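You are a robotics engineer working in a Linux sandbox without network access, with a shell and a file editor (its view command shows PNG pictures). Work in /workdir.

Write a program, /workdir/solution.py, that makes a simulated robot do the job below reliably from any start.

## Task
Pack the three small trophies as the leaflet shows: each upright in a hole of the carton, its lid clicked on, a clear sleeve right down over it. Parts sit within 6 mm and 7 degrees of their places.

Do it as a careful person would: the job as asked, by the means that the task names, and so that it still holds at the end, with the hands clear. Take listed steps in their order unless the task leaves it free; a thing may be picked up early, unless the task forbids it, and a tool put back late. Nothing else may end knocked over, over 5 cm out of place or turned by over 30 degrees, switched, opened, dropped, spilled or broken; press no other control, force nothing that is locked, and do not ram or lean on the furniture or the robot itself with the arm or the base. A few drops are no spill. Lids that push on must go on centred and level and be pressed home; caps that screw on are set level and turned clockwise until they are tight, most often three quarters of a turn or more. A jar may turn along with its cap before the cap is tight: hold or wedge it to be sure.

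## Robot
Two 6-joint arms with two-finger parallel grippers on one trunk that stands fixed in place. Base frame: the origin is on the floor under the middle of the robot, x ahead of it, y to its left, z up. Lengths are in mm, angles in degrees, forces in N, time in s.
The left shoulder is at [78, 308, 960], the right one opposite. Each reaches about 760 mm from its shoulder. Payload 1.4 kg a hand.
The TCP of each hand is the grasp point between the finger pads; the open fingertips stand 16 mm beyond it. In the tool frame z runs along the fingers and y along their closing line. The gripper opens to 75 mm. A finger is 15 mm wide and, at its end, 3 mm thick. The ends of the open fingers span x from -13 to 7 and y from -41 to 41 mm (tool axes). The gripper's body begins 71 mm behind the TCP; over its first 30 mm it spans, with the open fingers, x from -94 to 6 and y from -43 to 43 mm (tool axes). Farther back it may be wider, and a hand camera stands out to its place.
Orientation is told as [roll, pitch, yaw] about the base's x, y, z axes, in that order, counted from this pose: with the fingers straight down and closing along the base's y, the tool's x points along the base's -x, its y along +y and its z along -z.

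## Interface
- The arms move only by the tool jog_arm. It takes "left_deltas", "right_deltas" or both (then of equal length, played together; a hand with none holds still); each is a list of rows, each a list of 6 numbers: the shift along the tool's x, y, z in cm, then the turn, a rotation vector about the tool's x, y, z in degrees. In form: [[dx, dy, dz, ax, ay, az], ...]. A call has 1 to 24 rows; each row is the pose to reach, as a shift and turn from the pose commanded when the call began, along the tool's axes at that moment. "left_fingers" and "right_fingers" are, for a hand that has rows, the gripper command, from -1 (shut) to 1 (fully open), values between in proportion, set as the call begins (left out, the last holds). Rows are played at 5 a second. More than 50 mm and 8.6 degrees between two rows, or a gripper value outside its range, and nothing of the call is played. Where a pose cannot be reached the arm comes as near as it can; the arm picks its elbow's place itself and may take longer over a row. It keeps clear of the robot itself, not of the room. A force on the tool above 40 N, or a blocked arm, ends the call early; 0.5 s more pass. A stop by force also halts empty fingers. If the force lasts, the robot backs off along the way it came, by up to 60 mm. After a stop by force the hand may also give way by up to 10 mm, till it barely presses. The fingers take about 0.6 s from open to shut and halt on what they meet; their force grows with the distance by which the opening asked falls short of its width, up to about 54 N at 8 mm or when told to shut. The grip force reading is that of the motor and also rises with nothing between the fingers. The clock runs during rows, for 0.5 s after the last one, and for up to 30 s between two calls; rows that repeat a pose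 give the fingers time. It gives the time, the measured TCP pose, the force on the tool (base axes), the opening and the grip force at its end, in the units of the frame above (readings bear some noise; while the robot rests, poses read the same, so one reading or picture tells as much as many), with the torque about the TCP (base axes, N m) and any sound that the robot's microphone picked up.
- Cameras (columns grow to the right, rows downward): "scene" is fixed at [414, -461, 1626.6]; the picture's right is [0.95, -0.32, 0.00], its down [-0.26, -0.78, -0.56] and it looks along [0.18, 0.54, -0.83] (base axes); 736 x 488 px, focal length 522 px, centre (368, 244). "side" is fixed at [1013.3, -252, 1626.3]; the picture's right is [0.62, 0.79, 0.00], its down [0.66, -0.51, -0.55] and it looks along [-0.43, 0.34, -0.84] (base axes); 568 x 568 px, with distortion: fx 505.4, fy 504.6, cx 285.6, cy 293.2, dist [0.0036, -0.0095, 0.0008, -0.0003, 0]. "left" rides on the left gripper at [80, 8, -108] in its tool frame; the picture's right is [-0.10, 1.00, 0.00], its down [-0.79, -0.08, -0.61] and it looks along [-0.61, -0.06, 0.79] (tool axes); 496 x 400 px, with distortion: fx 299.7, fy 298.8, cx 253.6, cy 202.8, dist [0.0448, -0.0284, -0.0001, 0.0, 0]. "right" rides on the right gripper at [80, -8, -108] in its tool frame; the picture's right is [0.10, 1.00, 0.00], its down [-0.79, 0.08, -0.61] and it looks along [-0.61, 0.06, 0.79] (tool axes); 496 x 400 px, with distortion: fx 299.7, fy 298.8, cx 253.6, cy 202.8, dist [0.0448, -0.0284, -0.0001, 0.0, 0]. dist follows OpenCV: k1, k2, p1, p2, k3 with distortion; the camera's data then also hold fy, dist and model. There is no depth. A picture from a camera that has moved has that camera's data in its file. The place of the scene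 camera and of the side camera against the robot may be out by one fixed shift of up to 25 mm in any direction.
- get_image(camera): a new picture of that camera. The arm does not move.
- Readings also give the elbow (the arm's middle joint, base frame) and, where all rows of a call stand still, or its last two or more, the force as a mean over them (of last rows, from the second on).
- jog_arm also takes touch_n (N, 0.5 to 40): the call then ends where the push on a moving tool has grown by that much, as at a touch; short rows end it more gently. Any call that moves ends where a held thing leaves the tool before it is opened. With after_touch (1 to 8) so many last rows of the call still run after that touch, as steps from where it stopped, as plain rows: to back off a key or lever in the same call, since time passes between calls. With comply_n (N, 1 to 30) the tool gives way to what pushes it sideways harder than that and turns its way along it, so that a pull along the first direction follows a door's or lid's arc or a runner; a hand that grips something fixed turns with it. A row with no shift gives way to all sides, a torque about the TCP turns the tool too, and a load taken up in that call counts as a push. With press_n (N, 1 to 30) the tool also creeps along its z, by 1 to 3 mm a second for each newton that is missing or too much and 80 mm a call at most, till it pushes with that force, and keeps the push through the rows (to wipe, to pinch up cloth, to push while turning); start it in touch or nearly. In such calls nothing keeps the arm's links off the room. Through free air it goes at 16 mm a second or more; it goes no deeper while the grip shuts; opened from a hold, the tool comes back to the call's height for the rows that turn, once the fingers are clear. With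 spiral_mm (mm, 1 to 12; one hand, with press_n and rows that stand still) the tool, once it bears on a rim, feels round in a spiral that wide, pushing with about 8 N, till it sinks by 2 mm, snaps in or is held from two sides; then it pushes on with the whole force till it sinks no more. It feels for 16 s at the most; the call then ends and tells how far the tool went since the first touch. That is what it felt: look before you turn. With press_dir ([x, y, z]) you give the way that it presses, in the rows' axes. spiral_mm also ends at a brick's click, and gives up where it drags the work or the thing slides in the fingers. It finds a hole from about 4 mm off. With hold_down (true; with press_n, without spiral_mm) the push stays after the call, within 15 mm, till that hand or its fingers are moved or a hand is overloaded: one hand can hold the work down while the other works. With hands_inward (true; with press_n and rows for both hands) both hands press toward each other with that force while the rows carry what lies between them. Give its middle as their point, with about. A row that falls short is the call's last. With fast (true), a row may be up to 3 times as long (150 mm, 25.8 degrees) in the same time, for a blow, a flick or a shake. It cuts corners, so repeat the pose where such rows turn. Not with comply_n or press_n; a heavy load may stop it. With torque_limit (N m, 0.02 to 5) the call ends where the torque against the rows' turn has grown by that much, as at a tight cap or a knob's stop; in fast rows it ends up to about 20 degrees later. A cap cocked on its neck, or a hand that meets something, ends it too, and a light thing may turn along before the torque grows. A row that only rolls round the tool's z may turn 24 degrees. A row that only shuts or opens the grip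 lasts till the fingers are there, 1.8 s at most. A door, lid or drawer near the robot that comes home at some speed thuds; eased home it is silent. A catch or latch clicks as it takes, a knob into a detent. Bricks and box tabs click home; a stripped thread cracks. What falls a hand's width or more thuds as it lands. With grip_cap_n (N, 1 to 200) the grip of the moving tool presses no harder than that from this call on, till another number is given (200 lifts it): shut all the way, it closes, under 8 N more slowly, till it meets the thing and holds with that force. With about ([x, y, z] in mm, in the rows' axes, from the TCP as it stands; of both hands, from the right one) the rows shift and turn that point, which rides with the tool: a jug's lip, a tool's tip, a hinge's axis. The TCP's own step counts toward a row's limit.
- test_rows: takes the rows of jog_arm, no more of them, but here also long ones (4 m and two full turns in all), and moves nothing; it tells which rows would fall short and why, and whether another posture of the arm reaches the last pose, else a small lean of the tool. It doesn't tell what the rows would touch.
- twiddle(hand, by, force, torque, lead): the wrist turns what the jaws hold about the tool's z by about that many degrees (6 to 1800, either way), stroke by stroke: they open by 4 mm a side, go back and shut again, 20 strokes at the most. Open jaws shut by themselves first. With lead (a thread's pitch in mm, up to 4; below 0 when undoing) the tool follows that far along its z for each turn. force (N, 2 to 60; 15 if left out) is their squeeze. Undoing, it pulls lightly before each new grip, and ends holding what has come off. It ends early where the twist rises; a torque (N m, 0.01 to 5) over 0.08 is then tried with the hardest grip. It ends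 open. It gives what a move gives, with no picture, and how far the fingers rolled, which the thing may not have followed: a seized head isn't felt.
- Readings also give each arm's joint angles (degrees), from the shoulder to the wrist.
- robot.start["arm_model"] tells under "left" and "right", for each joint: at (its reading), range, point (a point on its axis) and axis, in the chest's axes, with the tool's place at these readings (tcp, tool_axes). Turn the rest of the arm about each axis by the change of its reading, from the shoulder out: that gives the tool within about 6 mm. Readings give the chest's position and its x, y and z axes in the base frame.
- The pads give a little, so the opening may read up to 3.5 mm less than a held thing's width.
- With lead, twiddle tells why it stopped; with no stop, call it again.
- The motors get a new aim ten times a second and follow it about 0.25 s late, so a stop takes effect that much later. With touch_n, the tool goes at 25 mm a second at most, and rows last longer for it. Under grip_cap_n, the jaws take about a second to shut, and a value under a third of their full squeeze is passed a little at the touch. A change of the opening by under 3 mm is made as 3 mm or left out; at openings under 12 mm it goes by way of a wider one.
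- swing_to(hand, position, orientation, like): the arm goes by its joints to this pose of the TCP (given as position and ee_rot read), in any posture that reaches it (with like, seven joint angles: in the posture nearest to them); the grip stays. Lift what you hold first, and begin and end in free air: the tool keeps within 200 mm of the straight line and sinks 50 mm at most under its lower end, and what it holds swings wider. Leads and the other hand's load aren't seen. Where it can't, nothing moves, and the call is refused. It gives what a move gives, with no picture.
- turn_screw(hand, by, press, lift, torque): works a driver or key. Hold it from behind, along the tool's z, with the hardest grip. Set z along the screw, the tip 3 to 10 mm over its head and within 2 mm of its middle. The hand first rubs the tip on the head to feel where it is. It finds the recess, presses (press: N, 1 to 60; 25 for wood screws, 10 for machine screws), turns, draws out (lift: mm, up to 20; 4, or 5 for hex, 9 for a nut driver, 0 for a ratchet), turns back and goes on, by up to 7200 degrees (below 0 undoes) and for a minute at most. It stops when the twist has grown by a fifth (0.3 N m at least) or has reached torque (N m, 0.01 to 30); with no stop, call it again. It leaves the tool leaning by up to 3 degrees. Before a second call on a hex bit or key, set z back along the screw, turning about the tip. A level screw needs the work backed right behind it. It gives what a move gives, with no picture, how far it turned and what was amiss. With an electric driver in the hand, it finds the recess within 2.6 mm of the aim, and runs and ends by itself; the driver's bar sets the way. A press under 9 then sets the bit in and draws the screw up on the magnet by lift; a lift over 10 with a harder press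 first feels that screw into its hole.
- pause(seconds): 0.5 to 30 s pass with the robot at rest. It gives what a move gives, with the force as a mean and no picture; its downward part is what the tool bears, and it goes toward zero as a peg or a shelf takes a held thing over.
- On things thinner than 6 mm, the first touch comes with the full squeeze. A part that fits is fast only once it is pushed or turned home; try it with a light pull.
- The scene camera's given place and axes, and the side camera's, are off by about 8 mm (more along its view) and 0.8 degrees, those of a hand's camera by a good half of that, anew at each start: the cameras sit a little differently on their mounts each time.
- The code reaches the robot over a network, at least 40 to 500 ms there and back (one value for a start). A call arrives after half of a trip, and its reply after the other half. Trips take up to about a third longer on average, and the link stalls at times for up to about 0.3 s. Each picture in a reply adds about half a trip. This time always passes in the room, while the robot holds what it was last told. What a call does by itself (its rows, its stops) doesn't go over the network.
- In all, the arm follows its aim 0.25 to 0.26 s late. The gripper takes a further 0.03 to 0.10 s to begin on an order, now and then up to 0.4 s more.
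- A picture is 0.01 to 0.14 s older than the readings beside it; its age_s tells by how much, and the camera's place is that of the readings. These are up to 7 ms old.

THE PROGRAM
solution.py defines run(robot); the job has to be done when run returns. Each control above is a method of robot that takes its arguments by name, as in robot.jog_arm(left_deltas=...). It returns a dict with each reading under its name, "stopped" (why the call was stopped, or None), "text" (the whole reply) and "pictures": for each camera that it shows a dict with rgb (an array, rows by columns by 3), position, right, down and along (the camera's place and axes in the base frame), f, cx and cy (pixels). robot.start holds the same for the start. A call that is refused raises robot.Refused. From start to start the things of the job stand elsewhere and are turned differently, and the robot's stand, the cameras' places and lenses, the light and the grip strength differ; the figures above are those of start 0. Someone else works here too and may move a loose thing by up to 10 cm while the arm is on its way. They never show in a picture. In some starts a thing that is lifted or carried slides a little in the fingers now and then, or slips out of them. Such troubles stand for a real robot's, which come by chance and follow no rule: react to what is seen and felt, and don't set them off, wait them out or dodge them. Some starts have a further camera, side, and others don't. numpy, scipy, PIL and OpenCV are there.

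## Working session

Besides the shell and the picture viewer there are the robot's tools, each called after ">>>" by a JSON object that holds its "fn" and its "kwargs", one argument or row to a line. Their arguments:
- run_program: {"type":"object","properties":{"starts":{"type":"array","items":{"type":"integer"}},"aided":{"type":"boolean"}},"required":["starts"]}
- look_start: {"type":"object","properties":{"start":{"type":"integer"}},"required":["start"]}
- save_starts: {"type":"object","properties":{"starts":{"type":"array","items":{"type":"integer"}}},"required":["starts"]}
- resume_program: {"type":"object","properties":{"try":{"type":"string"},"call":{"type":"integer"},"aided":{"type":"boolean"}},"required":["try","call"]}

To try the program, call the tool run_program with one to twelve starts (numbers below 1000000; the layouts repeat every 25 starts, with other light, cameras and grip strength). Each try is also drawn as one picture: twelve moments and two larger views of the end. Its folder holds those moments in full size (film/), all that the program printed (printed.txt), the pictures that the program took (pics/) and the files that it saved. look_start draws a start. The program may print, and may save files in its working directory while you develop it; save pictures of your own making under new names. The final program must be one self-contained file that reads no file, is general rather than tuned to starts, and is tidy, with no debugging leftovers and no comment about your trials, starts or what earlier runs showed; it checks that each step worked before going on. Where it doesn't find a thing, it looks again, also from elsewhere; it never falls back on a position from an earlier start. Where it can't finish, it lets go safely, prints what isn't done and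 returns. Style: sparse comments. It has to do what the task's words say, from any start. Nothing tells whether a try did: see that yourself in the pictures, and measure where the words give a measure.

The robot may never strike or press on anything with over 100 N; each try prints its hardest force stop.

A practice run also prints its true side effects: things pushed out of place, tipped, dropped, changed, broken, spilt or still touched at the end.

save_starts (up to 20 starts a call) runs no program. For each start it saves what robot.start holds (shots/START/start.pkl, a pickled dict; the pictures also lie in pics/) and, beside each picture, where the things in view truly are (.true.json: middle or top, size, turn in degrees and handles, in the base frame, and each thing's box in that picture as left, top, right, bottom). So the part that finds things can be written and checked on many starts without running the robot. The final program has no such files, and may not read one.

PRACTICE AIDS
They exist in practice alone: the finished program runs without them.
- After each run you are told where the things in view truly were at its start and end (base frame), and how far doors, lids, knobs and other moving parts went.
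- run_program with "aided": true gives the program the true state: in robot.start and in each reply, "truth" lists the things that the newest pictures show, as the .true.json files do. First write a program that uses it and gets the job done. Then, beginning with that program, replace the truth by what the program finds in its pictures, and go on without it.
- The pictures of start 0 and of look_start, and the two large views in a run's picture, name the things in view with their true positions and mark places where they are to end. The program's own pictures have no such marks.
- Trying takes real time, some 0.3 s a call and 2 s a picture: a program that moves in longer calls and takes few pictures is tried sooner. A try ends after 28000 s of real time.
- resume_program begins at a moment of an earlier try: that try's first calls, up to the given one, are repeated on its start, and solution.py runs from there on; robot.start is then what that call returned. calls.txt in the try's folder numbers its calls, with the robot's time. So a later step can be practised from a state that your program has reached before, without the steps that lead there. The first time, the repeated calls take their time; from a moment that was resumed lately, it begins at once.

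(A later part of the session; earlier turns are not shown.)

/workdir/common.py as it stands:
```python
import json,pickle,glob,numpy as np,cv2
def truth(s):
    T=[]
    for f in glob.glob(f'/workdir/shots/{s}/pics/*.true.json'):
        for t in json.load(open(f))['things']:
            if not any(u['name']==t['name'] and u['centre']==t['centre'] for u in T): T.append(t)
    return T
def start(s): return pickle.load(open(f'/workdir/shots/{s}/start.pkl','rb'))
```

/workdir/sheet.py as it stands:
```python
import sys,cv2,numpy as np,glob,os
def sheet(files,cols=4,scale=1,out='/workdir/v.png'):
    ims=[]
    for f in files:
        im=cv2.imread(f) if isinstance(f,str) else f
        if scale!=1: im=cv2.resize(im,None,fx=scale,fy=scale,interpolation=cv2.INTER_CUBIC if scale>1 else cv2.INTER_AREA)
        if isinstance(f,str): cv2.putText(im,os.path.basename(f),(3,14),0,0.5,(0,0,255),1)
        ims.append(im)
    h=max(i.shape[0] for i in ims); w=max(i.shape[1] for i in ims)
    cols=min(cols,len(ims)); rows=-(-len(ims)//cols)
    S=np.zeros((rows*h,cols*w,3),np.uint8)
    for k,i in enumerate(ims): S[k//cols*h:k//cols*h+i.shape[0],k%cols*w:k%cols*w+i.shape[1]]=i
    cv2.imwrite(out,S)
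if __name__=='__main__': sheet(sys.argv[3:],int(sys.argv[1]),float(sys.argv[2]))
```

View /workdir/v.png

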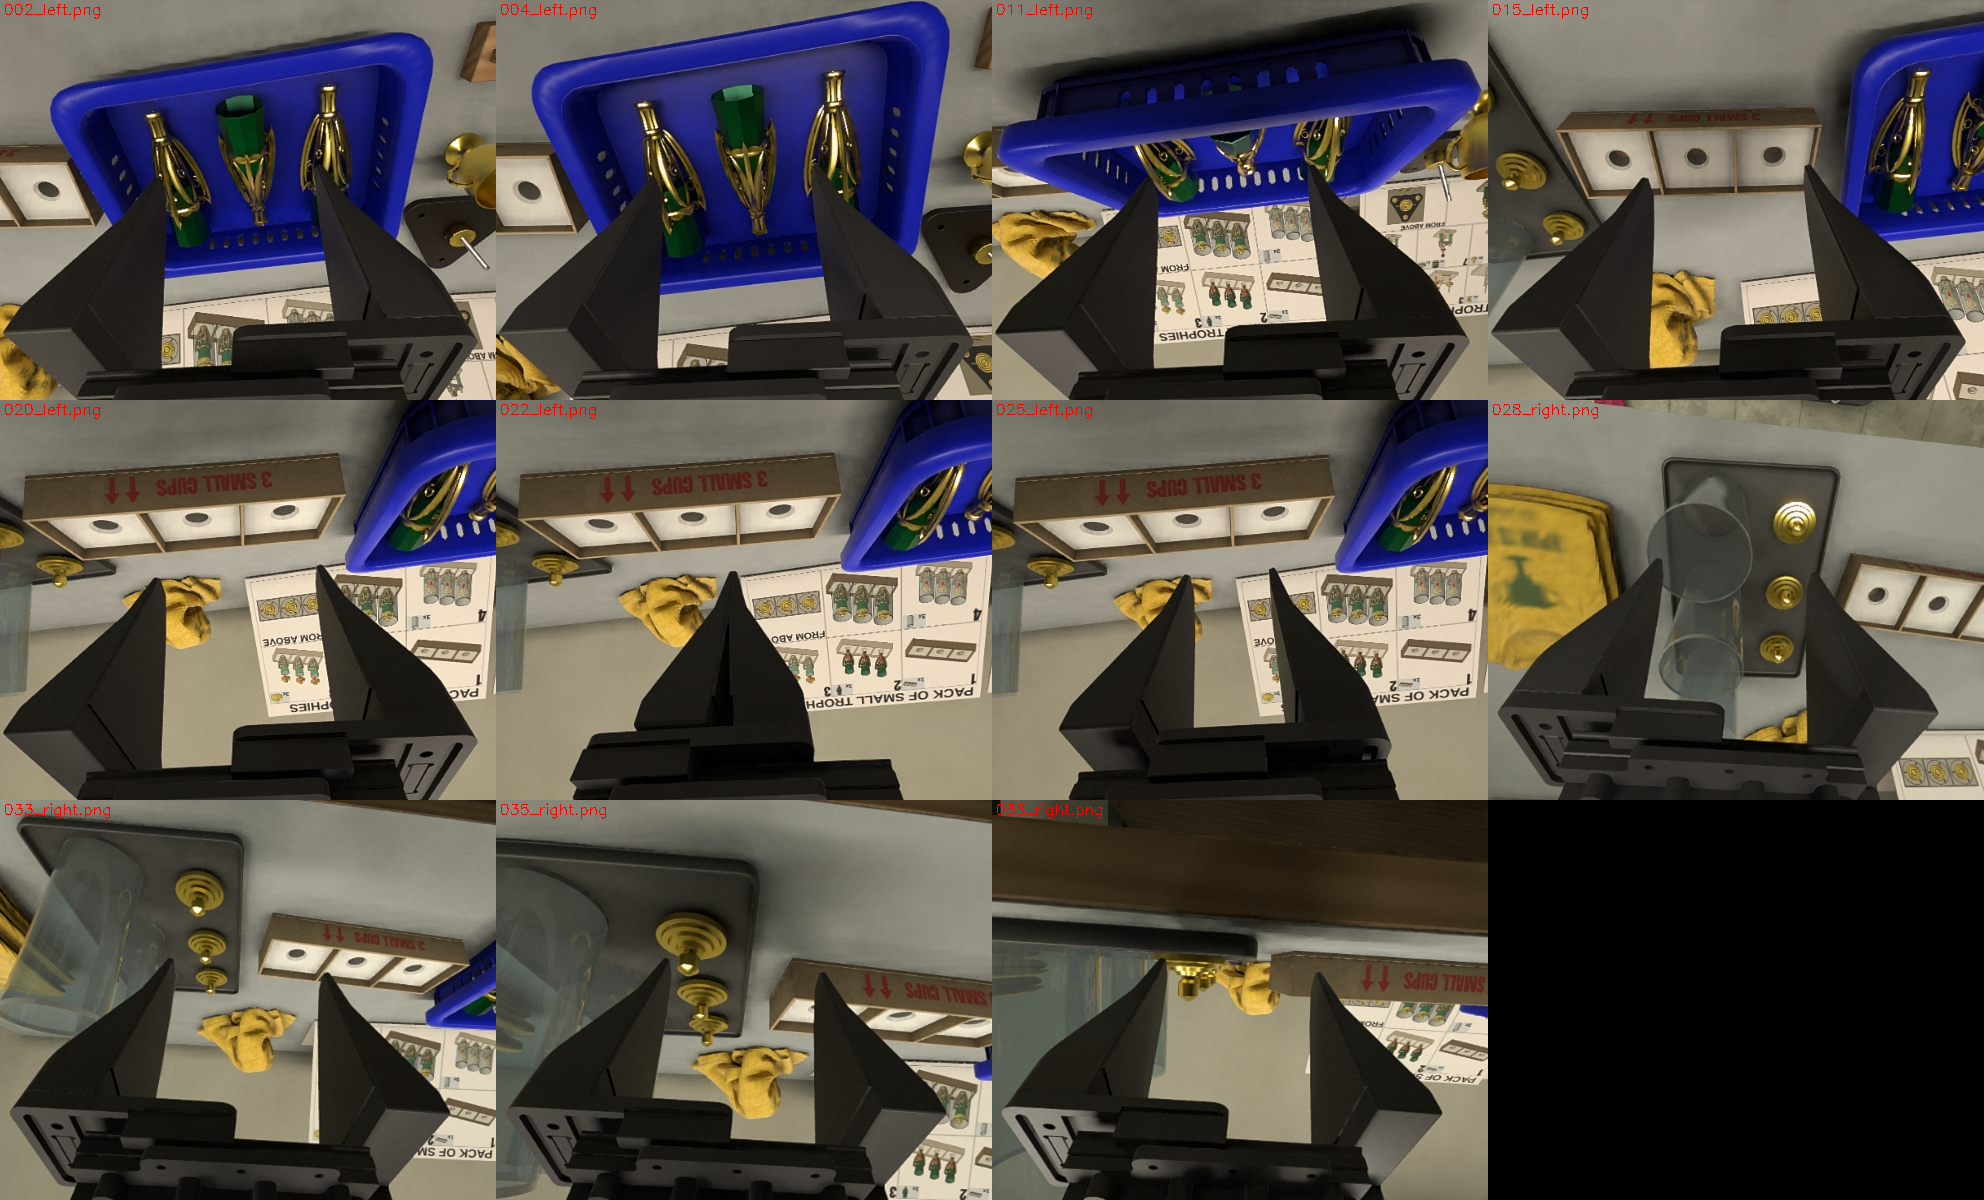

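```bash
cd /workdir; cat > kin.py <<'E'
import numpy as np
from scipy.spatial.transform import Rotation as Rot
R0=np.diag([-1.,1,-1])
def rpy(r,p,y): return Rot.from_euler('xyz',[r,p,y],degrees=True).as_matrix()@R0
def rot(a,th):
    K=np.array([[0,-a[2],a[1]],[a[2],0,-a[0]],[-a[1],a[0],0]])
    return np.eye(3)+np.sin(th)*K+(1-np.cos(th))*K@K
J=[0,1,3,4,5,6]
class Kin:
    def __init__(s,m,chest):
        s.at=np.array(m['at'])[J]; s.rng=np.array(m['range'])[J]; s.pt=np.array(m['point'])[J]+chest
        s.ax=np.array(m['axis'])[J]; s.ax/=np.linalg.norm(s.ax,axis=1)[:,None]
        s.tcp=np.array(m['tcp'])+chest; s.R=Rot.from_matrix(np.array(m['tool_axes']).T).as_matrix()
    def fk(s,q,full=False):
        R=np.eye(3); t=np.zeros(3); A=[];P=[]
        for i in range(6):
            A.append(R@s.ax[i]);P.append(R@s.pt[i]+t)
            Q=rot(s.ax[i],np.radians(q[i]-s.at[i])); t=t+R@(s.pt[i]-Q@s.pt[i]); R=R@Q
        p=R@s.tcp+t
        if full: return p,R@s.R,np.array(A),np.array(P)
        return p,R@s.R
    def ik(s,p,R,q=None):
        q=(s.at if q is None else q).copy()
        for it in range(60):
            p0,Rr,A,P=s.fk(q,True)
            e=np.r_[p-p0,200*Rot.from_matrix(R@Rr.T).as_rotvec()]
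            if np.linalg.norm(e)<0.05: break
            Jm=np.vstack([np.cross(A,p0-P).T,200*A.T])
            dq=np.degrees(np.linalg.solve(Jm.T@Jm+25*np.eye(6),Jm.T@e))
            q+=dq*min(1,15/np.abs(dq).max())
        return q,np.linalg.norm(e),min((q-s.rng[:,0]).min(),(s.rng[:,1]-q).min())
E
python3 -c "
from kin import *; from common import *
np.set_printoptions(suppress=True,precision=1,linewidth=200)
log=pickle.load(open('runs/003_start3/log.pkl','rb'))
d=log[0]
for side in ['left','right']:
  K=Kin(d['arm_model'][side],np.array(d['chest position']))
  for r in log[::4]:
    if 'clock' in r:
        p,R=K.fk(np.array(r[side+'_joint angles'])[J]); print(side,p-r[side+'_position'],Rot.from_matrix(R@rpy(*r[side+'_ee_rot']).T).as_rotvec(degrees=True))
  print(K.fk(np.array([0,0,90,90,90,0.]),True))
# reach: for radius r from J1 axis, height z: range of pitch
for z in [780,830,880,930,980,1030,1080,1130]:
  o=[]
  for r in range(250,801,50):
    ok=[]
    for pt in range(-90,61,5):
        q,e,m=K.ik(np.array([60+r,-300,z]),rpy(0,pt,0),np.array([0,30,90,0,90,0.]))
        if e<1 and m>0: ok.append(pt)
    o.append('%d:[%s]'%(r,'%d,%d'%(ok[0],ok[-1]) if ok else ''))
  print(z,' '.join(o))
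"
```

```text
left [-0.2  0.3 -0.2] [0.  0.1 0. ]
left [ 0.3  0.1 -0.3] [-0.1  0.  -0. ]
left [ 0.2 -0.1 -0. ] [-0.  0.  0.]
left [ 0.2 -0.1  0.1] [-0.1  0.1 -0. ]
left [0.2 0.3 0.1] [ 0.  -0.   0.1]
left [0.2 0.3 0.1] [ 0.  -0.   0.1]
left [0.2 0.3 0.1] [ 0.  -0.   0.1]
left [0.2 0.1 0.1] [ 0. -0. -0.]
(array([ 281.1,  300. , 1043.6]), array([[-1.,  0., -0.],
       [ 0.,  1.,  0.],
       [ 0.,  0., -1.]]), array([[ 0.,  0., -1.],
       [ 0.,  1.,  0.],
       [ 0.,  1., -0.],
       [ 0.,  1., -0.],
       [ 1., -0., -0.],
       [ 0., -0.,  1.]]), array([[  60.1,  300. ,  919.1],
       [  80.1,  299.9,  960. ],
       [  80.1,  299.9, 1224. ],
       [ 325.1,  300. , 1284. ],
       [ 364.6,  300. , 1209.9],
       [ 325.1,  300. , 1174.7]]))
right [ 0.4  0.  -0.1] [-0. -0.  0.]
right [ 0.4  0.2 -0.1] [-0. -0.  0.]
right [ 0.4 -0.  -0. ] [-0. -0.  0.]
right [ 0.4 -0.2 -0.1] [-0.  -0.  -0.1]
right [0.3 0.1 0. ] [ 0.  -0.   0.1]
right [0.5 0.3 0.3] [ 0.  -0.1 -0.1]
right [0.4 0.4 0. ] [ 0.  -0.   0.1]
right [ 0.3  0.1 -0. ] [-0.  -0.   0.1]
(array([ 281.1, -300. , 1043.8]), array([[-1., -0.,  0.],
       [-0.,  1., -0.],
       [-0., -0., -1.]]), array([[ 0.,  0.,  1.],
       [-0.,  1.,  0.],
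       [-0.,  1., -0.],
       [-0.,  1., -0.],
       [-1., -0., -0.],
       [ 0., -0., -1.]]), array([[  60.1, -300. ,  919.1],
       [  80.1, -300. ,  960. ],
       [  80.1, -300. , 1224. ],
       [ 325.1, -299.9, 1284.1],
       [ 364.6, -300. , 1210. ],
       [ 325.1, -300. , 1174.8]]))
780 250:[-45,50] 300:[-60,40] 350:[-65,30] 400:[-70,20] 450:[-75,5] 500:[-80,-5] 550:[-85,-15] 600:[-90,-30] 650:[-90,-40] 700:[-90,-55] 750:[-90,-75] 800:[]
830 250:[-50,40] 300:[-60,35] 350:[-70,25] 400:[-75,15] 450:[-80,5] 500:[-85,-5] 550:[-90,-20] 600:[-90,-30] 650:[-90,-40] 700:[-90,-55] 750:[-90,-75] 800:[]
880 250:[-60,35] 300:[-65,25] 350:[-80,20] 400:[-80,10] 450:[-85,0] 500:[-90,-10] 550:[-90,-20] 600:[-90,-35] 650:[-90,-45] 700:[-90,-55] 750:[-90,-75] 800:[]
930 250:[-70,25] 300:[-75,15] 350:[-85,10] 400:[-90,5] 450:[-90,-5] 500:[-90,-15] 550:[-90,-25] 600:[-90,-35] 650:[-90,-50] 700:[-90,-60] 750:[-90,-75] 800:[]
980 250:[-85,10] 300:[-85,5] 350:[-90,0] 400:[-90,-5] 450:[-90,-10] 500:[-90,-20] 550:[-90,-30] 600:[-90,-40] 650:[-90,-50] 700:[-90,-65] 750:[-90,-80] 800:[]
1030 250:[-90,0] 300:[-90,-5] 350:[-90,-10] 400:[-90,-15] 450:[-90,-20] 500:[-90,-30] 550:[-90,-40] 600:[-90,-45] 650:[-90,-60] 700:[-90,-70] 750:[-90,-85] 800:[]
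1080 250:[-90,-15] 300:[-90,-15] 350:[-90,-15] 400:[-90,-20] 450:[-90,-30] 500:[-90,-35] 550:[-90,-45] 600:[-90,-55] 650:[-90,-65] 700:[-90,-75] 750:[-90,-90] 800:[]
1130 250:[-90,-25] 300:[-90,-25] 350:[-90,-25] 400:[-90,-30] 450:[-90,-35] 500:[-90,-45] 550:[-90,-55] 600:[-90,-60] 650:[-90,-70] 700:[-90,-85] 750:[] 800:[]
```

>>> {"fn": "save_starts", "kwargs": {
  "starts": [40,41,42,43,44,45,46,47,48,49,50,51,52,53,54,55,56,57,58,59]
}}

```text
shots/40: start.pkl, pics/000_scene.true.json, pics/000_right.true.json, pics/000_left.true.json, pics/000_side.true.json
shots/41: start.pkl, pics/000_scene.true.json, pics/000_right.true.json, pics/000_left.true.json, pics/000_side.true.json
shots/42: start.pkl, pics/000_scene.true.json, pics/000_right.true.json, pics/000_left.true.json, pics/000_side.true.json
shots/43: start.pkl, pics/000_scene.true.json, pics/000_right.true.json, pics/000_left.true.json, pics/000_side.true.json
shots/44: start.pkl, pics/000_scene.true.json, pics/000_right.true.json, pics/000_left.true.json, pics/000_side.true.json
shots/45: start.pkl, pics/000_scene.true.json, pics/000_right.true.json, pics/000_left.true.json, pics/000_side.true.json
shots/46: start.pkl, pics/000_scene.true.json, pics/000_right.true.json, pics/000_left.true.json, pics/000_side.true.json
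shots/47: start.pkl, pics/000_scene.true.json, pics/000_right.true.json, pics/000_left.true.json, pics/000_side.true.json
shots/48: start.pkl, pics/000_scene.true.json, pics/000_right.true.json, pics/000_left.true.json, pics/000_side.true.json
shots/49: start.pkl, pics/000_scene.true.json, pics/000_right.true.json, pics/000_left.true.json, pics/000_side.true.json
shots/50: start.pkl, pics/000_scene.true.json, pics/000_right.true.json, pics/000_left.true.json, pics/000_side.true.json
shots/51: start.pkl, pics/000_scene.true.json, pics/000_right.true.json, pics/000_left.true.json, pics/000_side.true.json
shots/52: start.pkl, pics/000_scene.true.json, pics/000_right.true.json, pics/000_left.true.json, pics/000_side.true.json
shots/53: start.pkl, pics/000_scene.true.json, pics/000_right.true.json, pics/000_left.true.json, pics/000_side.true.json
shots/54: start.pkl, pics/000_scene.true.json, pics/000_right.true.json, pics/000_left.true.json, pics/000_side.true.json
shots/55: start.pkl, pics/000_scene.true.json, pics/000_right.true.json, pics/000_left.true.json, pics/000_side.true.json
shots/56: start.pkl, pics/000_scene.true.json, pics/000_right.true.json, pics/000_left.true.json, pics/000_side.true.json
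shots/57: start.pkl, pics/000_scene.true.json, pics/000_right.true.json, pics/000_left.true.json, pics/000_side.true.json
shots/58: start.pkl, pics/000_scene.true.json, pics/000_right.true.json, pics/000_left.true.json, pics/000_side.true.json
shots/59: start.pkl, pics/000_scene.true.json, pics/000_right.true.json, pics/000_left.true.json, pics/000_side.true.json
```

>>> {"fn": "save_starts", "kwargs": {
  "starts": [60,61,62,63,64,65,66,67,68,69,70,71,72,73,74,75,76,77,78,79]
}}

```text
shots/60: start.pkl, pics/000_scene.true.json, pics/000_right.true.json, pics/000_left.true.json, pics/000_side.true.json
shots/61: start.pkl, pics/000_scene.true.json, pics/000_right.true.json, pics/000_left.true.json, pics/000_side.true.json
shots/62: start.pkl, pics/000_scene.true.json, pics/000_right.true.json, pics/000_left.true.json, pics/000_side.true.json
shots/63: start.pkl, pics/000_scene.true.json, pics/000_right.true.json, pics/000_left.true.json, pics/000_side.true.json
shots/64: start.pkl, pics/000_scene.true.json, pics/000_right.true.json, pics/000_left.true.json, pics/000_side.true.json
shots/65: start.pkl, pics/000_scene.true.json, pics/000_right.true.json, pics/000_left.true.json, pics/000_side.true.json
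shots/66: start.pkl, pics/000_scene.true.json, pics/000_right.true.json, pics/000_left.true.json, pics/000_side.true.json
shots/67: start.pkl, pics/000_scene.true.json, pics/000_right.true.json, pics/000_left.true.json, pics/000_side.true.json
shots/68: start.pkl, pics/000_scene.true.json, pics/000_right.true.json, pics/000_left.true.json, pics/000_side.true.json
shots/69: start.pkl, pics/000_scene.true.json, pics/000_right.true.json, pics/000_left.true.json, pics/000_side.true.json
shots/70: start.pkl, pics/000_scene.true.json, pics/000_right.true.json, pics/000_left.true.json, pics/000_side.true.json
shots/71: start.pkl, pics/000_scene.true.json, pics/000_right.true.json, pics/000_left.true.json, pics/000_side.true.json
shots/72: start.pkl, pics/000_scene.true.json, pics/000_right.true.json, pics/000_left.true.json, pics/000_side.true.json
shots/73: start.pkl, pics/000_scene.true.json, pics/000_right.true.json, pics/000_left.true.json, pics/000_side.true.json
shots/74: start.pkl, pics/000_scene.true.json, pics/000_right.true.json, pics/000_left.true.json, pics/000_side.true.json
shots/75: start.pkl, pics/000_scene.true.json, pics/000_right.true.json, pics/000_left.true.json, pics/000_side.true.json
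shots/76: start.pkl, pics/000_scene.true.json, pics/000_right.true.json, pics/000_left.true.json, pics/000_side.true.json
shots/77: start.pkl, pics/000_scene.true.json, pics/000_right.true.json, pics/000_left.true.json, pics/000_side.true.json
shots/78: start.pkl, pics/000_scene.true.json, pics/000_right.true.json, pics/000_left.true.json, pics/000_side.true.json
shots/79: start.pkl, pics/000_scene.true.json, pics/000_right.true.json, pics/000_left.true.json, pics/000_side.true.json
```

>>> {"fn": "save_starts", "kwargs": {
  "starts": [80,81,82,83,84,85,86,87,88,89,90,91,92,93,94,95,96,97,98,99]
}}

```text
shots/80: start.pkl, pics/000_scene.true.json, pics/000_right.true.json, pics/000_left.true.json, pics/000_side.true.json
shots/81: start.pkl, pics/000_scene.true.json, pics/000_right.true.json, pics/000_left.true.json, pics/000_side.true.json
shots/82: start.pkl, pics/000_scene.true.json, pics/000_right.true.json, pics/000_left.true.json, pics/000_side.true.json
shots/83: start.pkl, pics/000_scene.true.json, pics/000_right.true.json, pics/000_left.true.json, pics/000_side.true.json
shots/84: start.pkl, pics/000_scene.true.json, pics/000_right.true.json, pics/000_left.true.json, pics/000_side.true.json
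shots/85: start.pkl, pics/000_scene.true.json, pics/000_right.true.json, pics/000_left.true.json, pics/000_side.true.json
shots/86: start.pkl, pics/000_scene.true.json, pics/000_right.true.json, pics/000_left.true.json, pics/000_side.true.json
shots/87: start.pkl, pics/000_scene.true.json, pics/000_right.true.json, pics/000_left.true.json, pics/000_side.true.json
shots/88: start.pkl, pics/000_scene.true.json, pics/000_right.true.json, pics/000_left.true.json, pics/000_side.true.json
shots/89: start.pkl, pics/000_scene.true.json, pics/000_right.true.json, pics/000_left.true.json, pics/000_side.true.json
shots/90: start.pkl, pics/000_scene.true.json, pics/000_right.true.json, pics/000_left.true.json, pics/000_side.true.json
shots/91: start.pkl, pics/000_scene.true.json, pics/000_right.true.json, pics/000_left.true.json, pics/000_side.true.json
shots/92: start.pkl, pics/000_scene.true.json, pics/000_right.true.json, pics/000_left.true.json, pics/000_side.true.json
shots/93: start.pkl, pics/000_scene.true.json, pics/000_right.true.json, pics/000_left.true.json, pics/000_side.true.json
shots/94: start.pkl, pics/000_scene.true.json, pics/000_right.true.json, pics/000_left.true.json, pics/000_side.true.json
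shots/95: start.pkl, pics/000_scene.true.json, pics/000_right.true.json, pics/000_left.true.json, pics/000_side.true.json
shots/96: start.pkl, pics/000_scene.true.json, pics/000_right.true.json, pics/000_left.true.json, pics/000_side.true.json
shots/97: start.pkl, pics/000_scene.true.json, pics/000_right.true.json, pics/000_left.true.json, pics/000_side.true.json
shots/98: start.pkl, pics/000_scene.true.json, pics/000_right.true.json, pics/000_left.true.json, pics/000_side.true.json
shots/99: start.pkl, pics/000_scene.true.json, pics/000_right.true.json, pics/000_left.true.json, pics/000_side.true.json
```

```bash
cd /workdir; python3 -c "
from common import *
B={'L':np.array([60,300]),'R':np.array([60,-300])}
n=0
for s in range(100):
    T=truth(s); d=start(s)
    g=lambda n:[np.array(t['centre'][:2]) for t in T if t['name']==n]
    c=[t for t in T if 'carton' in t['name']][0]; a=np.radians(c['yaw']); H=[np.array(c['centre'][:2])+80*k*np.array([np.cos(a),np.sin(a)]) for k in (-1,0,1)]
    f=lambda P,k:[int(np.linalg.norm(p-B[k])) for p in P]
    n+='side' not in d['pictures']
    if max(f(H,'L'))>655 or max(f(H,'R'))>650 or max(f(g('small lid'),'R'))>690 or max(f(g('small trophy'),'L'))>560:
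      print(s,c['centre'],c['yaw'],'H',f(H,'L')[::2],f(H,'R')[::2],'T',f(g('small trophy'),'L'),'lid',f(g('small lid'),'L')[::2],f(g('small lid'),'R')[::2],'sl',f(g('clear sleeve'),'L')[::2],f(g('clear sleeve'),'R')[::2])
print(n)
"
```

```text
1 [421.0, 272.0, 762.0] -44.0 H [304, 426] [697, 664] T [318, 307, 312] lid [503, 601] [604, 784] sl [583, 680] [599, 802]
2 [447.0, 318.0, 768.0] -50.0 H [344, 440] [757, 708] T [333, 307, 296] lid [506, 610] [647, 828] sl [584, 688] [645, 847]
6 [558.0, -16.0, 763.0] -88.0 H [548, 638] [614, 540] T [552, 560, 573] lid [721, 849] [517, 697] sl [787, 919] [506, 709]
11 [554.0, -51.0, 766.0] -88.0 H [561, 657] [591, 524] T [546, 544, 551] lid [691, 823] [441, 619] sl [754, 893] [420, 625]
14 [560.0, -60.0, 767.0] -96.0 H [580, 659] [600, 517] T [550, 548, 553] lid [705, 847] [450, 626] sl [762, 911] [423, 627]
22 [572.0, 10.0, 764.0] -87.0 H [549, 635] [640, 565] T [553, 552, 557] lid [711, 848] [546, 725] sl [772, 915] [527, 731]
31 [558.0, -16.0, 761.0] -88.0 H [548, 638] [614, 540] T [552, 560, 573] lid [721, 849] [517, 697] sl [787, 919] [506, 709]
34 [449.0, 336.0, 766.0] -71.0 H [379, 416] [798, 697] T [351, 320, 304] lid [496, 596] [638, 818] sl [576, 675] [637, 838]
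35 [565.0, -85.0, 766.0] -117.0 H [625, 654] [612, 490] T [554, 556, 564] lid [757, 902] [485, 663] sl [809, 965] [455, 666]
36 [554.0, -51.0, 763.0] -88.0 H [561, 657] [591, 524] T [546, 544, 550] lid [691, 823] [441, 619] sl [754, 893] [420, 625]
42 [556.0, -113.0, 766.0] -91.0 H [598, 698] [564, 506] T [556, 554, 559] lid [767, 894] [468, 648] sl [833, 965] [462, 664]
52 [447.0, 318.0, 764.0] -50.0 H [344, 440] [757, 708] T [333, 307, 296] lid [506, 610] [647, 828] sl [584, 688] [645, 847]
60 [565.0, -85.0, 768.0] -117.0 H [625, 654] [612, 490] T [554, 556, 564] lid [757, 902] [485, 663] sl [809, 965] [455, 666]
62 [498.0, 207.0, 758.0] -52.0 H [389, 511] [689, 659] T [330, 335, 354] lid [590, 671] [611, 788] sl [674, 756] [622, 818]
63 [585.0, 2.0, 764.0] -93.0 H [572, 643] [652, 566] T [578, 569, 565] lid [700, 838] [517, 694] sl [760, 904] [495, 699]
64 [503.0, 278.0, 763.0] -51.0 H [394, 500] [750, 713] T [350, 344, 351] lid [569, 686] [675, 854] sl [643, 760] [668, 871]
67 [556.0, -113.0, 763.0] -91.0 H [598, 698] [564, 506] T [556, 554, 559] lid [768, 894] [468, 648] sl [832, 965] [461, 664]
76 [421.0, 272.0, 765.0] -44.0 H [304, 426] [697, 664] T [318, 307, 312] lid [503, 601] [604, 784] sl [583, 680] [599, 802]
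77 [447.0, 318.0, 765.0] -50.0 H [344, 440] [757, 708] T [333, 307, 296] lid [506, 610] [647, 828] sl [584, 688] [645, 847]
81 [558.0, -16.0, 761.0] -88.0 H [548, 638] [614, 540] T [552, 560, 573] lid [721, 849] [517, 697] sl [787, 919] [506, 709]
85 [565.0, -85.0, 765.0] -117.0 H [625, 654] [612, 490] T [555, 556, 564] lid [757, 903] [485, 663] sl [809, 965] [455, 666]
87 [498.0, 207.0, 764.0] -52.0 H [389, 511] [689, 659] T [330, 335, 354] lid [590, 671] [611, 788] sl [674, 756] [622, 818]
88 [585.0, 2.0, 766.0] -93.0 H [572, 643] [652, 566] T [578, 569, 565] lid [700, 838] [517, 694] sl [760, 904] [495, 699]
92 [556.0, -113.0, 764.0] -91.0 H [598, 698] [564, 506] T [556, 554, 559] lid [768, 894] [468, 648] sl [832, 965] [461, 664]
97 [572.0, 10.0, 767.0] -87.0 H [549, 635] [640, 565] T [553, 552, 557] lid [711, 848] [546, 725] sl [772, 915] [527, 731]
0
```

```bash
cd /workdir; cat > base1.py <<'E'
import cv2, pickle, time
class Arm:
    def __init__(s,robot,side,log):
        s.robot=robot; s.side=side; s.log=log; s.take(robot.start)
        s.K=Kin(robot.start['arm_model'][side],np.array(robot.start['chest position']))
        c=robot.start['pictures'][side]
        s.camp=s.R.T@(c['position']-s.p); s.camR=s.R.T@np.array([c['right'],c['down'],c['along']]).T
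        s.cp=s.p.copy(); s.cR=s.R.copy(); s.q0=s.q.copy()
    def take(s,r):
        s.r=r; s.p=np.array(r[s.side+'_position']); s.R=rpy(*r[s.side+'_ee_rot']); s.q=np.array(r[s.side+'_joint angles'])[J]; s.log.append(r)
    def play(s,poses,fingers=None,**kw):
        for i in range(0,len(poses),24):
            ch=poses[i:i+24]
            rows=[list(map(float,np.r_[s.cR.T@(p-s.cp)/10,Rot.from_matrix(s.cR.T@R).as_rotvec(degrees=True)])) for p,R in ch]
            a={s.side+'_deltas':rows}
            if fingers is not None: a[s.side+'_fingers']=fingers
            t=time.time(); r=s.robot.jog_arm(**a,**kw); s.take(r); p,R=ch[-1]; s.cp=p; s.cR=R
            print(s.side,'t',r['clock'],'real %.1f'%(time.time()-t),'cmd',p.round(1),'err',(s.p-p).round(1),Rot.from_matrix(s.R@R.T).as_rotvec(degrees=True).round(1),'F',r[s.side+'_contact_force'],'gap',r[s.side+'_finger_gap'],r[s.side+'_finger_force'],'q',s.q,r['stopped'],{k:v for k,v in r.items() if k not in s.robot.start and 'allow' not in k})
            if r['stopped'] or np.linalg.norm(s.p-p)>20: s.cp=s.p.copy(); s.cR=s.R.copy(); break
        return r
    def goq(s,q,**kw):
        q0=s.K.ik(s.cp,s.cR,s.q)[0]
        for n in range(1,100):
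            P=[s.K.fk(q0+(q-q0)*i/n) for i in range(n+1)]
            if all(np.linalg.norm(a[0]-b[0])<35 and Rot.from_matrix(a[1].T@b[1]).magnitude()<np.radians(7) for a,b in zip(P,P[1:])): break
        return s.play(P[1:],**kw)
    def go(s,p,R,step=30,hold=0,**kw):
        p=np.array(p,float); w=Rot.from_matrix(s.cR.T@R).as_rotvec()
        n=int(max(1,np.ceil(np.linalg.norm(p-s.cp)/step),np.ceil(np.linalg.norm(w)/np.radians(7))))
        return s.play([(s.cp+(p-s.cp)*min(1,i/n),s.cR@Rot.from_rotvec(w*min(1,i/n)).as_matrix()) for i in range(1,n+1+hold)],**kw)
    def pic(s,c=None,tag=''):
        t=time.time(); r=s.robot.get_image(camera=c or s.side); r['tag']=tag; s.log.append(r); print('pic',tag,round(time.time()-t,1)); return r
    def low(s,p,R):
        pts=np.array([[0,41,16],[0,-41,16],[100,0,-108],[80,25,-108],[80,-25,-108],[-94,43,-71],[-94,-43,-71],[-20,75,-60],[-20,-75,-60]])
        return p+pts@R.T
    def views(s,target,n,d0,d1,zmin,rng,extra=lambda P:True):
        out=[]
        while len(out)<n:
            az=rng.uniform(0,2*np.pi); el=np.radians(rng.uniform(30,90)); d=rng.uniform(d0,d1)
            v=-np.array([np.cos(az)*np.cos(el),np.sin(az)*np.cos(el),np.sin(el)])
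            ray=s.camR@np.array([0,-0.33,1]); ray/=np.linalg.norm(ray)
            R=rot(v,rng.uniform(0,2*np.pi))@Rot.align_vectors([v],[ray])[0].as_matrix()
            p=target-v*d-R@s.camp
            P=s.low(p,R)
            if P[:,2].min()<zmin or not extra(P): continue
            q,e,m=s.K.ik(p,R,np.array([0,30,90,30,90,0.]))
            if e<1 and m>4 and 25<q[4]<155 and q[2]>25 and abs(q[0])<70: out.append(q)
        res=[];q=s.q
        while out:
            i=np.argmin([np.abs(o-q).max() for o in out]); q=out.pop(i); res.append(q)
        return res
E
cat kin.py base1.py > solution.py; cat >> solution.py <<'E'
def run(robot):
    np.set_printoptions(suppress=True,precision=1,linewidth=200)
    log=[]; rng=np.random.default_rng(0)
    L=Arm(robot,'left',log); R=Arm(robot,'right',log)
    T=robot.start['truth']; g=lambda n:[np.array(t['centre']) for t in T if t['name']==n]
    c=g('three-cell carton')[0]
    ok=lambda P:all(np.all((np.linalg.norm(P[:,:2]-s[:2],axis=1)>120)|(P[:,2]>950)) for s in g('clear sleeve'))
    for A in (L,R): A.goq(np.array([-15,0,90,60,90,0.]))
    for A in (L,R):
        for q in A.views(c,24,220,360,c[2]+90,rng,ok):
            A.goq(q); A.pic(tag='carton')
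        A.goq(np.array([-15,0,90,60,90,0.]))
    pickle.dump(log,open('log.pkl','wb'))
E
```

```text
(no output)
```

>>> {"fn": "run_program", "kwargs": {
  "starts": [13,24,3],
  "aided": true
}}

```text
start 13: the program ran to its end; ended at 119 s after 101 calls; force stops 0; side effects: none; picture: runs/007_start13/film.png
truly, at the start (base frame, mm): three-cell carton middle [385.0, 1.0, 757.0], turned -93.0 degrees; small trophy middle [431.0, 394.0, 767.0], turned 168.0 degrees; clear sleeve middle [355.0, -279.0, 822.0], turned -89.0 degrees; small trophy middle [429.0, 313.0, 767.0], turned 5.0 degrees; clear sleeve middle [457.0, -277.0, 822.0], turned -89.0 degrees; small trophy middle [422.0, 232.0, 767.0], turned -175.0 degrees; clear sleeve middle [559.0, -275.0, 822.0], turned -89.0 degrees; small lid middle [365.0, -187.0, 761.0], turned -89.0 degrees; small lid middle [455.0, -185.0, 761.0], turned -89.0 degrees; small lid middle [545.0, -184.0, 761.0], turned -89.0 degrees; small crate middle [428.0, 313.0, 768.0], turned -93.0 degrees; champion plate middle [363.0, 543.0, 773.0], turned -90.0 degrees; slotted block middle [363.0, 543.0, 753.0], turned -90.0 degrees; two-handled cup middle [463.0, 534.0, 774.0], turned -90.0 degrees; sleeve tray middle [456.0, -237.0, 744.0], turned -89.0 degrees; folded yellow t-shirt middle [484.0, -487.0, 790.0], turned -90.0 degrees
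truly, at the end (base frame, mm): three-cell carton middle [385.0, 1.0, 757.0], turned -93.0 degrees; small trophy middle [431.0, 394.0, 767.0], turned 168.0 degrees; clear sleeve middle [355.0, -279.0, 822.0], turned -89.0 degrees; small trophy middle [429.0, 313.0, 767.0], turned 5.0 degrees; clear sleeve middle [457.0, -277.0, 822.0], turned -89.0 degrees; small trophy middle [422.0, 232.0, 767.0], turned -175.0 degrees; clear sleeve middle [559.0, -275.0, 822.0], turned -89.0 degrees; small lid middle [365.0, -187.0, 761.0], turned -89.0 degrees; small lid middle [455.0, -185.0, 761.0], turned -89.0 degrees; small lid middle [545.0, -184.0, 761.0], turned -89.0 degrees; folded yellow t-shirt middle [484.0, -487.0, 790.0], turned -90.0 degrees; small crate middle [428.0, 313.0, 768.0], turned -93.0 degrees; folded yellow t-shirt middle [492.0, -481.0, 769.0], turned -88.0 degrees; champion plate middle [363.0, 543.0, 773.0], turned -90.0 degrees; two-handled cup middle [463.0, 534.0, 774.0], turned -90.0 degrees; folded yellow t-shirt middle [484.0, -490.0, 748.0], turned -91.0 degrees
0.5
right t 90.0 real 1.1 cmd [261.5 -87.5 895. ] err [-0.7  0.   0.7] [-0.1  0.4 -0.4] F [4.1, 3.7, 0.2] gap 74.9 0.1 q [ 62.7 -12.4 144.4  12.1 113.7 -20.6] None {}
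pic carton 0.6
right t 92.1 real 1.1 cmd [ 331.4 -108.9  942.1] err [-0.4 -0.9 -1.9] [ 0.4 -0.2 -0.2] F [-3.9, -1.9, -1.9] gap 74.9 0.1 q [ 39.5  -6.7 123.6  35.2  85.4 -61.7] None {}
pic carton 0.5
right t 94.0 real 1.0 cmd [ 380.6 -120.4  908.5] err [-1.4 -1.5 -1.1] [ 0.  -0.2  0.1] F [2.6, 1.9, -0.2] gap 74.9 0.1 q [ 22.8  12.5 108.3  43.7  62.9 -63.3] None {}
pic carton 0.6
right t 95.7 real 0.9 cmd [389.7 -95.7 970.8] err [-2.4 -1.1 -1.8] [ 0.4 -0.   0.1] F [-4.2, -3.3, -4.2] gap 74.9 0.0 q [ 31.3  24.8  75.7  72.6  76.9 -52.8] None {}
pic carton 0.6
right t 97.1 real 0.8 cmd [369.1 -64.7 981. ] err [-1.6  0.7 -1.8] [0.2 0.3 0.3] F [-4.4, -5.6, -4.1] gap 74.9 0.0 q [ 41.4  25.3  73.   73.9  88.1 -46.8] None {}
pic carton 0.6
right t 98.9 real 0.9 cmd [348.7 -23.9 957.8] err [-1.7  2.   2. ] [0.5 0.1 0. ] F [5.5, 6.1, 3.5] gap 74.9 0.0 q [ 53.   28.2  75.4  69.5 100.5 -46.7] None {}
pic carton 0.5
right t 100.5 real 0.9 cmd [358.   20.8 892.4] err [-2.1  1.8 -0. ] [0.4 0.  0.1] F [4.2, 6.7, -0.1] gap 74.9 0.1 q [ 57.4  49.9  57.1  75.7 106.2 -43.6] None {}
pic carton 0.5
right t 103.1 real 1.4 cmd [369.4 -38.3 942.8] err [-0.9  0.2 -2.8] [-0.3  0.1  0.7] F [6.3, 7.0, 3.1] gap 74.9 0.0 q [ 41.1  36.6  64.6  74.8  87.4 -18. ] None {}
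pic carton 0.5
right t 107.2 real 2.4 cmd [308.8   4.  939. ] err [-0.6  0.2 -1.9] [-0.2  0.2 -0.4] F [2.8, 6.9, 1.1] gap 74.9 0.1 q [ 68.4  22.2  97.5  53.8 119.4 -76.3] None {}
pic carton 0.6
right t 108.8 real 0.9 cmd [329.1  29.2 880.2] err [-0.8  0.6  0.4] [ 0.5 -0.   0. ] F [-3.4, -9.3, 0.6] gap 74.9 0.0 q [ 67.4  37.   88.6  55.7 119.9 -89. ] None {}
pic carton 0.5
right t 110.5 real 0.9 cmd [333.4 -19.5 936.3] err [ 0.4  2.2 -1.8] [-0.4 -0.1 -0. ] F [2.2, 7.5, 1.1] gap 74.9 0.0 q [ 59.7  13.7 106.5  45.1 108.2 -92.9] None {}
pic carton 0.5
right t 112.4 real 1.0 cmd [394.3   9.5 937.8] err [0.7 0.9 1.4] [-0.2 -0.4 -0. ] F [-5.8, -6.8, -2.8] gap 74.9 0.0 q [  50.6   42.    57.8   81.6   96.6 -103.3] None {}
pic carton 0.6
right t 118.3 real 3.5 cmd [ 401.2 -379.  1050.2] err [ 0.5  2.1 -0.4] [-0.1  0.3  0.4] F [-3.3, -0.6, -4.4] gap 74.9 0.1 q [-11.9   2.   88.5  61.1  90.5  -4.1] None {}
right t 119.3 real 0.8 cmd [ 395.2 -389.9 1053.7] err [ 0.9  0.2 -1.1] [-0.1  0.4  0.1] F [6.9, -0.8, 4.0] gap 74.9 0.0 q [-14.8   0.4  89.8  60.2  90.2   0. ] None {}

start 24: the program ran to its end; ended at 109 s after 100 calls; force stops 0; side effects: none; picture: runs/007_start24/film.png
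truly, at the start (base frame, mm): three-cell carton middle [367.0, 54.0, 754.0], turned -90.0 degrees; small trophy middle [405.0, 439.0, 764.0], turned 171.0 degrees; clear sleeve middle [358.0, -242.0, 819.0], turned -84.0 degrees; small trophy middle [407.0, 358.0, 764.0], turned 8.0 degrees; clear sleeve middle [447.0, -225.0, 819.0], turned -88.0 degrees; small trophy middle [404.0, 276.0, 764.0], turned -172.0 degrees; clear sleeve middle [561.0, -220.0, 819.0], turned -84.0 degrees; small lid middle [360.0, -150.0, 758.0], turned -84.0 degrees; small lid middle [450.0, -140.0, 758.0], turned -84.0 degrees; small lid middle [539.0, -130.0, 758.0], turned -84.0 degrees; small crate middle [406.0, 357.0, 765.0], turned -90.0 degrees; champion plate middle [311.0, 581.0, 770.0], turned -86.0 degrees; slotted block middle [311.0, 581.0, 749.0], turned -86.0 degrees; two-handled cup middle [412.0, 578.0, 771.0], turned -86.0 degrees; sleeve tray middle [455.0, -192.0, 741.0], turned -84.0 degrees; folded yellow t-shirt middle [496.0, -439.0, 787.0], turned -86.0 degrees
truly, at the end (base frame, mm): three-cell carton middle [367.0, 54.0, 754.0], turned -90.0 degrees; small trophy middle [405.0, 439.0, 764.0], turned 171.0 degrees; clear sleeve middle [358.0, -242.0, 819.0], turned -84.0 degrees; small trophy middle [407.0, 358.0, 764.0], turned 8.0 degrees; clear sleeve middle [447.0, -225.0, 819.0], turned -88.0 degrees; small trophy middle [404.0, 276.0, 764.0], turned -172.0 degrees; clear sleeve middle [561.0, -220.0, 819.0], turned -84.0 degrees; small lid middle [360.0, -150.0, 758.0], turned -84.0 degrees; small lid middle [450.0, -140.0, 758.0], turned -84.0 degrees; small lid middle [539.0, -130.0, 758.0], turned -84.0 degrees; small crate middle [406.0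, 357.0, 765.0], turned -90.0 degrees; folded yellow t-shirt middle [496.0, -439.0, 787.0], turned -86.0 degrees; folded yellow t-shirt middle [503.0, -433.0, 766.0], turned -85.0 degrees; folded yellow t-shirt middle [496.0, -442.0, 745.0], turned -88.0 degrees; two-handled cup middle [412.0, 578.0, 771.0], turned -86.0 degrees; champion plate middle [311.0, 581.0, 770.0], turned -86.0 degrees
09.1 -86.8] None {}
pic carton 0.6
right t 81.7 real 0.8 cmd [316.7  60.  918.2] err [ 0.  -1.   1.1] [0.4 0.  0.2] F [-3.2, -10.3, -2.3] gap 74.9 0.1 q [ 68.1  35.3  78.9  61.5 112.7 -79.9] None {}
pic carton 0.5
right t 83.0 real 0.7 cmd [335.8  61.  932.8] err [-1.9  1.5  1.5] [ 0.3 -0.3  0.1] F [0.7, 3.9, 1.1] gap 74.9 0.1 q [ 64.4  36.6  71.2  68.5 107.1 -92.8] None {}
pic carton 0.5
right t 88.1 real 2.8 cmd [362.5  50.1 878.4] err [0.3 0.8 2.6] [ 0.1 -0.7  0.5] F [5.1, 6.0, 2.0] gap 74.9 0.0 q [46.6 56.7 43.  78.2 90.  29.1] None {}
pic carton 0.6
right t 89.5 real 0.8 cmd [334.7  39.6 933.1] err [ 0.1 -1.7 -1.4] [-0.1  0.1  0.1] F [-6.1, -7.8, -2.9] gap 74.9 0.0 q [46.9 41.9 57.9 75.8 89.9 42.9] None {}
pic carton 0.5
right t 91.3 real 1.0 cmd [321.5  11.3 961.4] err [-0.1 -0.1 -1.2] [-0.5  0.1  0.4] F [-5.8, -2.5, -1.4] gap 74.9 0.1 q [41.6 24.2 81.1 63.8 82.3 58.7] None {}
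pic carton 0.5
right t 93.1 real 1.0 cmd [352.4   7.6 964.3] err [-2.1  1.1  0.7] [-0.1 -0.4  0.6] F [-8.1, -6.4, -3.0] gap 74.9 0.1 q [34.7 27.5 78.3 66.5 73.5 77.6] None {}
pic carton 0.5
right t 94.6 real 0.9 cmd [351.1  42.9 936. ] err [ 0.3 -2.4  2. ] [0.3 0.  0. ] F [-8.6, -6.9, -3.0] gap 74.9 0.0 q [41.3 32.4 74.3 66.9 83.1 95.8] None {}
pic carton 0.5
right t 96.7 real 1.2 cmd [345.   65.8 877.8] err [-0.9 -0.2  1.6] [ 0.3 -0.  -0.3] F [-8.4, -11.0, -1.9] gap 74.9 0.1 q [50.3 46.3 61.5 70.1 99.5 78.6] None {}
pic carton 0.5
right t 98.3 real 0.8 cmd [326.9  89.3 876. ] err [-0.1 -0.7  0.9] [0.2 0.2 0.1] F [-4.4, -10.0, -1.5] gap 74.9 0.0 q [ 57.6  52.7  50.7  80.4 110.5  96.2] None {}
pic carton 0.6
right t 100.8 real 1.3 cmd [398.7  15.  956.7] err [-0.  -0.  -4.5] [-0.6  0.4 -0.1] F [-10.9, -4.4, -3.1] gap 74.9 0.1 q [30.  45.8 53.6 83.9 67.8 92.7] None {}
pic carton 0.6
right t 102.6 real 0.9 cmd [353.4  18.4 884. ] err [ 1.   0.3 -1.6] [-0.   0.3  0.3] F [8.4, 5.8, -0.6] gap 74.9 0.1 q [ 37.6  23.  105.   37.2  78.6 112.2] None {}
pic carton 0.5
right t 104.1 real 0.9 cmd [315.3  33.8 903.8] err [ 0.  -0.9 -1.8] [-0.2  0.7 -0.2] F [-2.1, -4.5, -0.5] gap 74.9 0.0 q [ 48.3  15.  109.5  36.4  93.6 110.3] None {}
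pic carton 0.6
right t 105.4 real 0.7 cmd [313.6  -2.6 949.2] err [ 1.5  1.7 -1. ] [ 0.1 -0.3  0. ] F [4.0, 3.4, 0.9] gap 74.9 0.1 q [ 38.3   7.2 111.2  39.8  78.2  95.2] None {}
pic carton 0.5
right t 109.0 real 2.1 cmd [ 395.3 -389.9 1053.9] err [ 1.1  1.2 -2.8] [ 0.5  0.2 -0.1] F [-4.3, 3.3, -5.3] gap 74.9 0.1 q [-15.    0.3  90.2  59.7  89.7   0.3] None {}

start 3: the program ran to its end; ended at 126 s after 101 calls; force stops 0; side effects: none; picture: runs/007_start3/film.png
truly, at the start (base frame, mm): three-cell carton middle [492.0, -32.0, 762.0], turned -96.0 degrees; small trophy middle [503.0, 348.0, 772.0], turned 173.0 degrees; clear sleeve middle [389.0, -320.0, 827.0], turned -90.0 degrees; small trophy middle [507.0, 267.0, 772.0], turned 10.0 degrees; clear sleeve middle [491.0, -320.0, 827.0], turned -90.0 degrees; small trophy middle [507.0, 185.0, 772.0], turned -170.0 degrees; clear sleeve middle [593.0, -320.0, 827.0], turned -90.0 degrees; small lid middle [401.0, -228.0, 766.0], turned -90.0 degrees; small lid middle [491.0, -228.0, 766.0], turned -90.0 degrees; small lid middle [581.0, -228.0, 766.0], turned -90.0 degrees; champion plate middle [423.0, 511.0, 778.0], turned -92.0 degrees; slotted block middle [423.0, 511.0, 758.0], turned -92.0 degrees; sleeve tray middle [491.0, -280.0, 749.0], turned -90.0 degrees; small crate middle [506.0, 266.0, 773.0], turned -89.0 degrees; two-handled cup middle [523.0, 497.0, 779.0], turned -92.0 degrees; folded yellow t-shirt middle [496.0, -524.0, 795.0], turned -92.0 degrees
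truly, at the end (base frame, mm): three-cell carton middle [492.0, -32.0, 762.0], turned -96.0 degrees; small trophy middle [503.0, 348.0, 772.0], turned 173.0 degrees; clear sleeve middle [389.0, -320.0, 827.0], turned -90.0 degrees; small trophy middle [507.0, 267.0, 772.0], turned 10.0 degrees; clear sleeve middle [491.0, -320.0, 827.0], turned -90.0 degrees; small trophy middle [507.0, 185.0, 772.0], turned -170.0 degrees; clear sleeve middle [593.0, -320.0, 827.0], turned -90.0 degrees; small lid middle [401.0, -228.0, 766.0], turned -90.0 degrees; small lid middle [491.0, -228.0, 766.0], turned -90.0 degrees; small lid middle [581.0, -228.0, 766.0], turned -90.0 degrees; champion plate middle [423.0, 511.0, 778.0], turned -92.0 degrees; folded yellow t-shirt middle [496.0, -524.0, 795.0], turned -92.0 degrees; two-handled cup middle [523.0, 497.0, 779.0], turned -92.0 degrees; folded yellow t-shirt middle [504.0, -518.0, 774.0], turned -91.0 degrees; slotted block middle [423.0, 511.0, 758.0], turned -92.0 degrees; small crate middle [506.0, 266.0, 773.0], turned -89.0 degrees

right t 91.0 real 0.8 cmd [451.9   3.4 883.9] err [-0.5 -1.4 -4.8] [-0.3  0.8  0.2] F [-2.8, -2.2, -1.8] gap 75.0 0.1 q [ 39.8  57.3  41.6  78.7 110.6  77.2] None {}
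pic carton 0.6
right t 93.0 real 1.1 cmd [413.8 -34.3 913.7] err [0.5 1.2 0.4] [-0.3  0.2 -0.3] F [4.1, 3.8, 0.7] gap 75.0 0.2 q [34.7 22.2 94.9 41.9 98.5 76. ] None {}
pic carton 0.6
right t 96.0 real 1.6 cmd [457.1 -88.5 925.6] err [ 0.4 -1.6  0.2] [-0.1 -0.2  0.4] F [7.5, 3.1, 0.4] gap 75.0 0.0 q [ 15.1  21.6 101.1  38.7  68.6 110.1] None {}
pic carton 0.6
right t 102.1 real 3.3 cmd [400.6 -87.3 876.7] err [-0.6 -1.  -1.6] [-0.2  0.6 -0.3] F [1.5, 1.0, -0.6] gap 75.0 0.0 q [ 37.4  15.3 115.5  19.4  96.2 -27.5] None {}
right t 103.9 real 1.3 cmd [409.7 -79.  890.6] err [-0.1 -1.6 -2.2] [-0.1  0.5 -0.2] F [4.0, 5.0, -0.7] gap 75.0 0.0 q [ 41.9  13.8 118.7  15.  101.9 -56.4] None {}
pic carton 0.6
right t 105.6 real 0.8 cmd [ 418.5 -125.5  909.9] err [ 0.8 -0.2  1. ] [-0.  -0.5 -0.2] F [3.5, 2.2, 0.3] gap 75.0 0.1 q [ 28.7   5.8 120.9  19.4  83.2 -63.8] None {}
pic carton 0.6
right t 107.6 real 1.1 cmd [ 397.3 -132.   939.2] err [-0.2 -0.  -1.8] [ 0.2  0.4 -0. ] F [3.8, 1.4, 1.3] gap 75.0 0.1 q [ 33.8  -4.2 128.9  18.8  91.5 -82.5] None {}
pic carton 0.7
right t 109.2 real 0.8 cmd [ 380.1 -131.4  903.4] err [0.9 0.4 0.9] [ 0.1  0.2 -0.3] F [6.5, 2.5, 0.0] gap 75.0 0.0 q [ 37.3  -6.7 148.9  -9.   95.7 -88.7] None {}
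pic carton 0.5
right t 112.7 real 1.9 cmd [396.4  13.9 896.9] err [-0.8 -2.2  0.3] [ 0.5  0.2 -0.2] F [-0.6, -3.0, 1.3] gap 75.0 0.1 q [  61.5   37.6   91.8   45.5  133.9 -104.9] None {}
pic carton 0.5
right t 114.9 real 1.2 cmd [441.6 -26.5 926.2] err [ 0.2  0.4 -3.1] [-0.4  0.2  0.4] F [-0.2, 1.4, -3.0] gap 75.0 0.0 q [  47.6   31.9   83.9   52.4  110.2 -102.4] None {}
pic carton 0.7
right t 116.5 real 0.8 cmd [456.4  -8.  899.4] err [-0.5 -0.6  1. ] [0.2 0.3 0.2] F [-4.7, -6.7, -1.8] gap 75.0 0.1 q [ 48.1  49.1  59.   69.3 110.8 -90.4] None {}
pic carton 0.5
right t 118.3 real 0.9 cmd [456.3 -21.5 895.4] err [-0.5 -0.  -1.7] [-0.4  0.3  0.4] F [6.6, 10.4, 1.2] gap 75.0 0.2 q [ 45.7  46.9  62.8  64.2 107.  -74.4] None {}
pic carton 0.6
right t 120.3 real 1.1 cmd [490.4 -50.5 878.3] err [ 0.7 -0.6 -0.3] [ 0.1 -0.1 -0.1] F [8.7, 5.4, 2.0] gap 75.0 0.0 q [  32.7   46.9   61.5   66.    83.3 -102.4] None {}
pic carton 0.6
right t 126.0 real 3.2 cmd [ 395.4 -389.8 1054. ] err [ 1.3  1.8 -1.7] [0.1 0.2 0.4] F [2.5, -0.2, 0.5] gap 75.0 0.2 q [-14.7   0.3  90.   59.9  89.9  -0.1] None {}
```

```bash
cd /workdir; python3 sheet.py 3 1.3 $(ls runs/007_start24/pics/*left.png | sed -n '2p;6p;10p;14p;18p;22p')
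```

```text
(no output)
```

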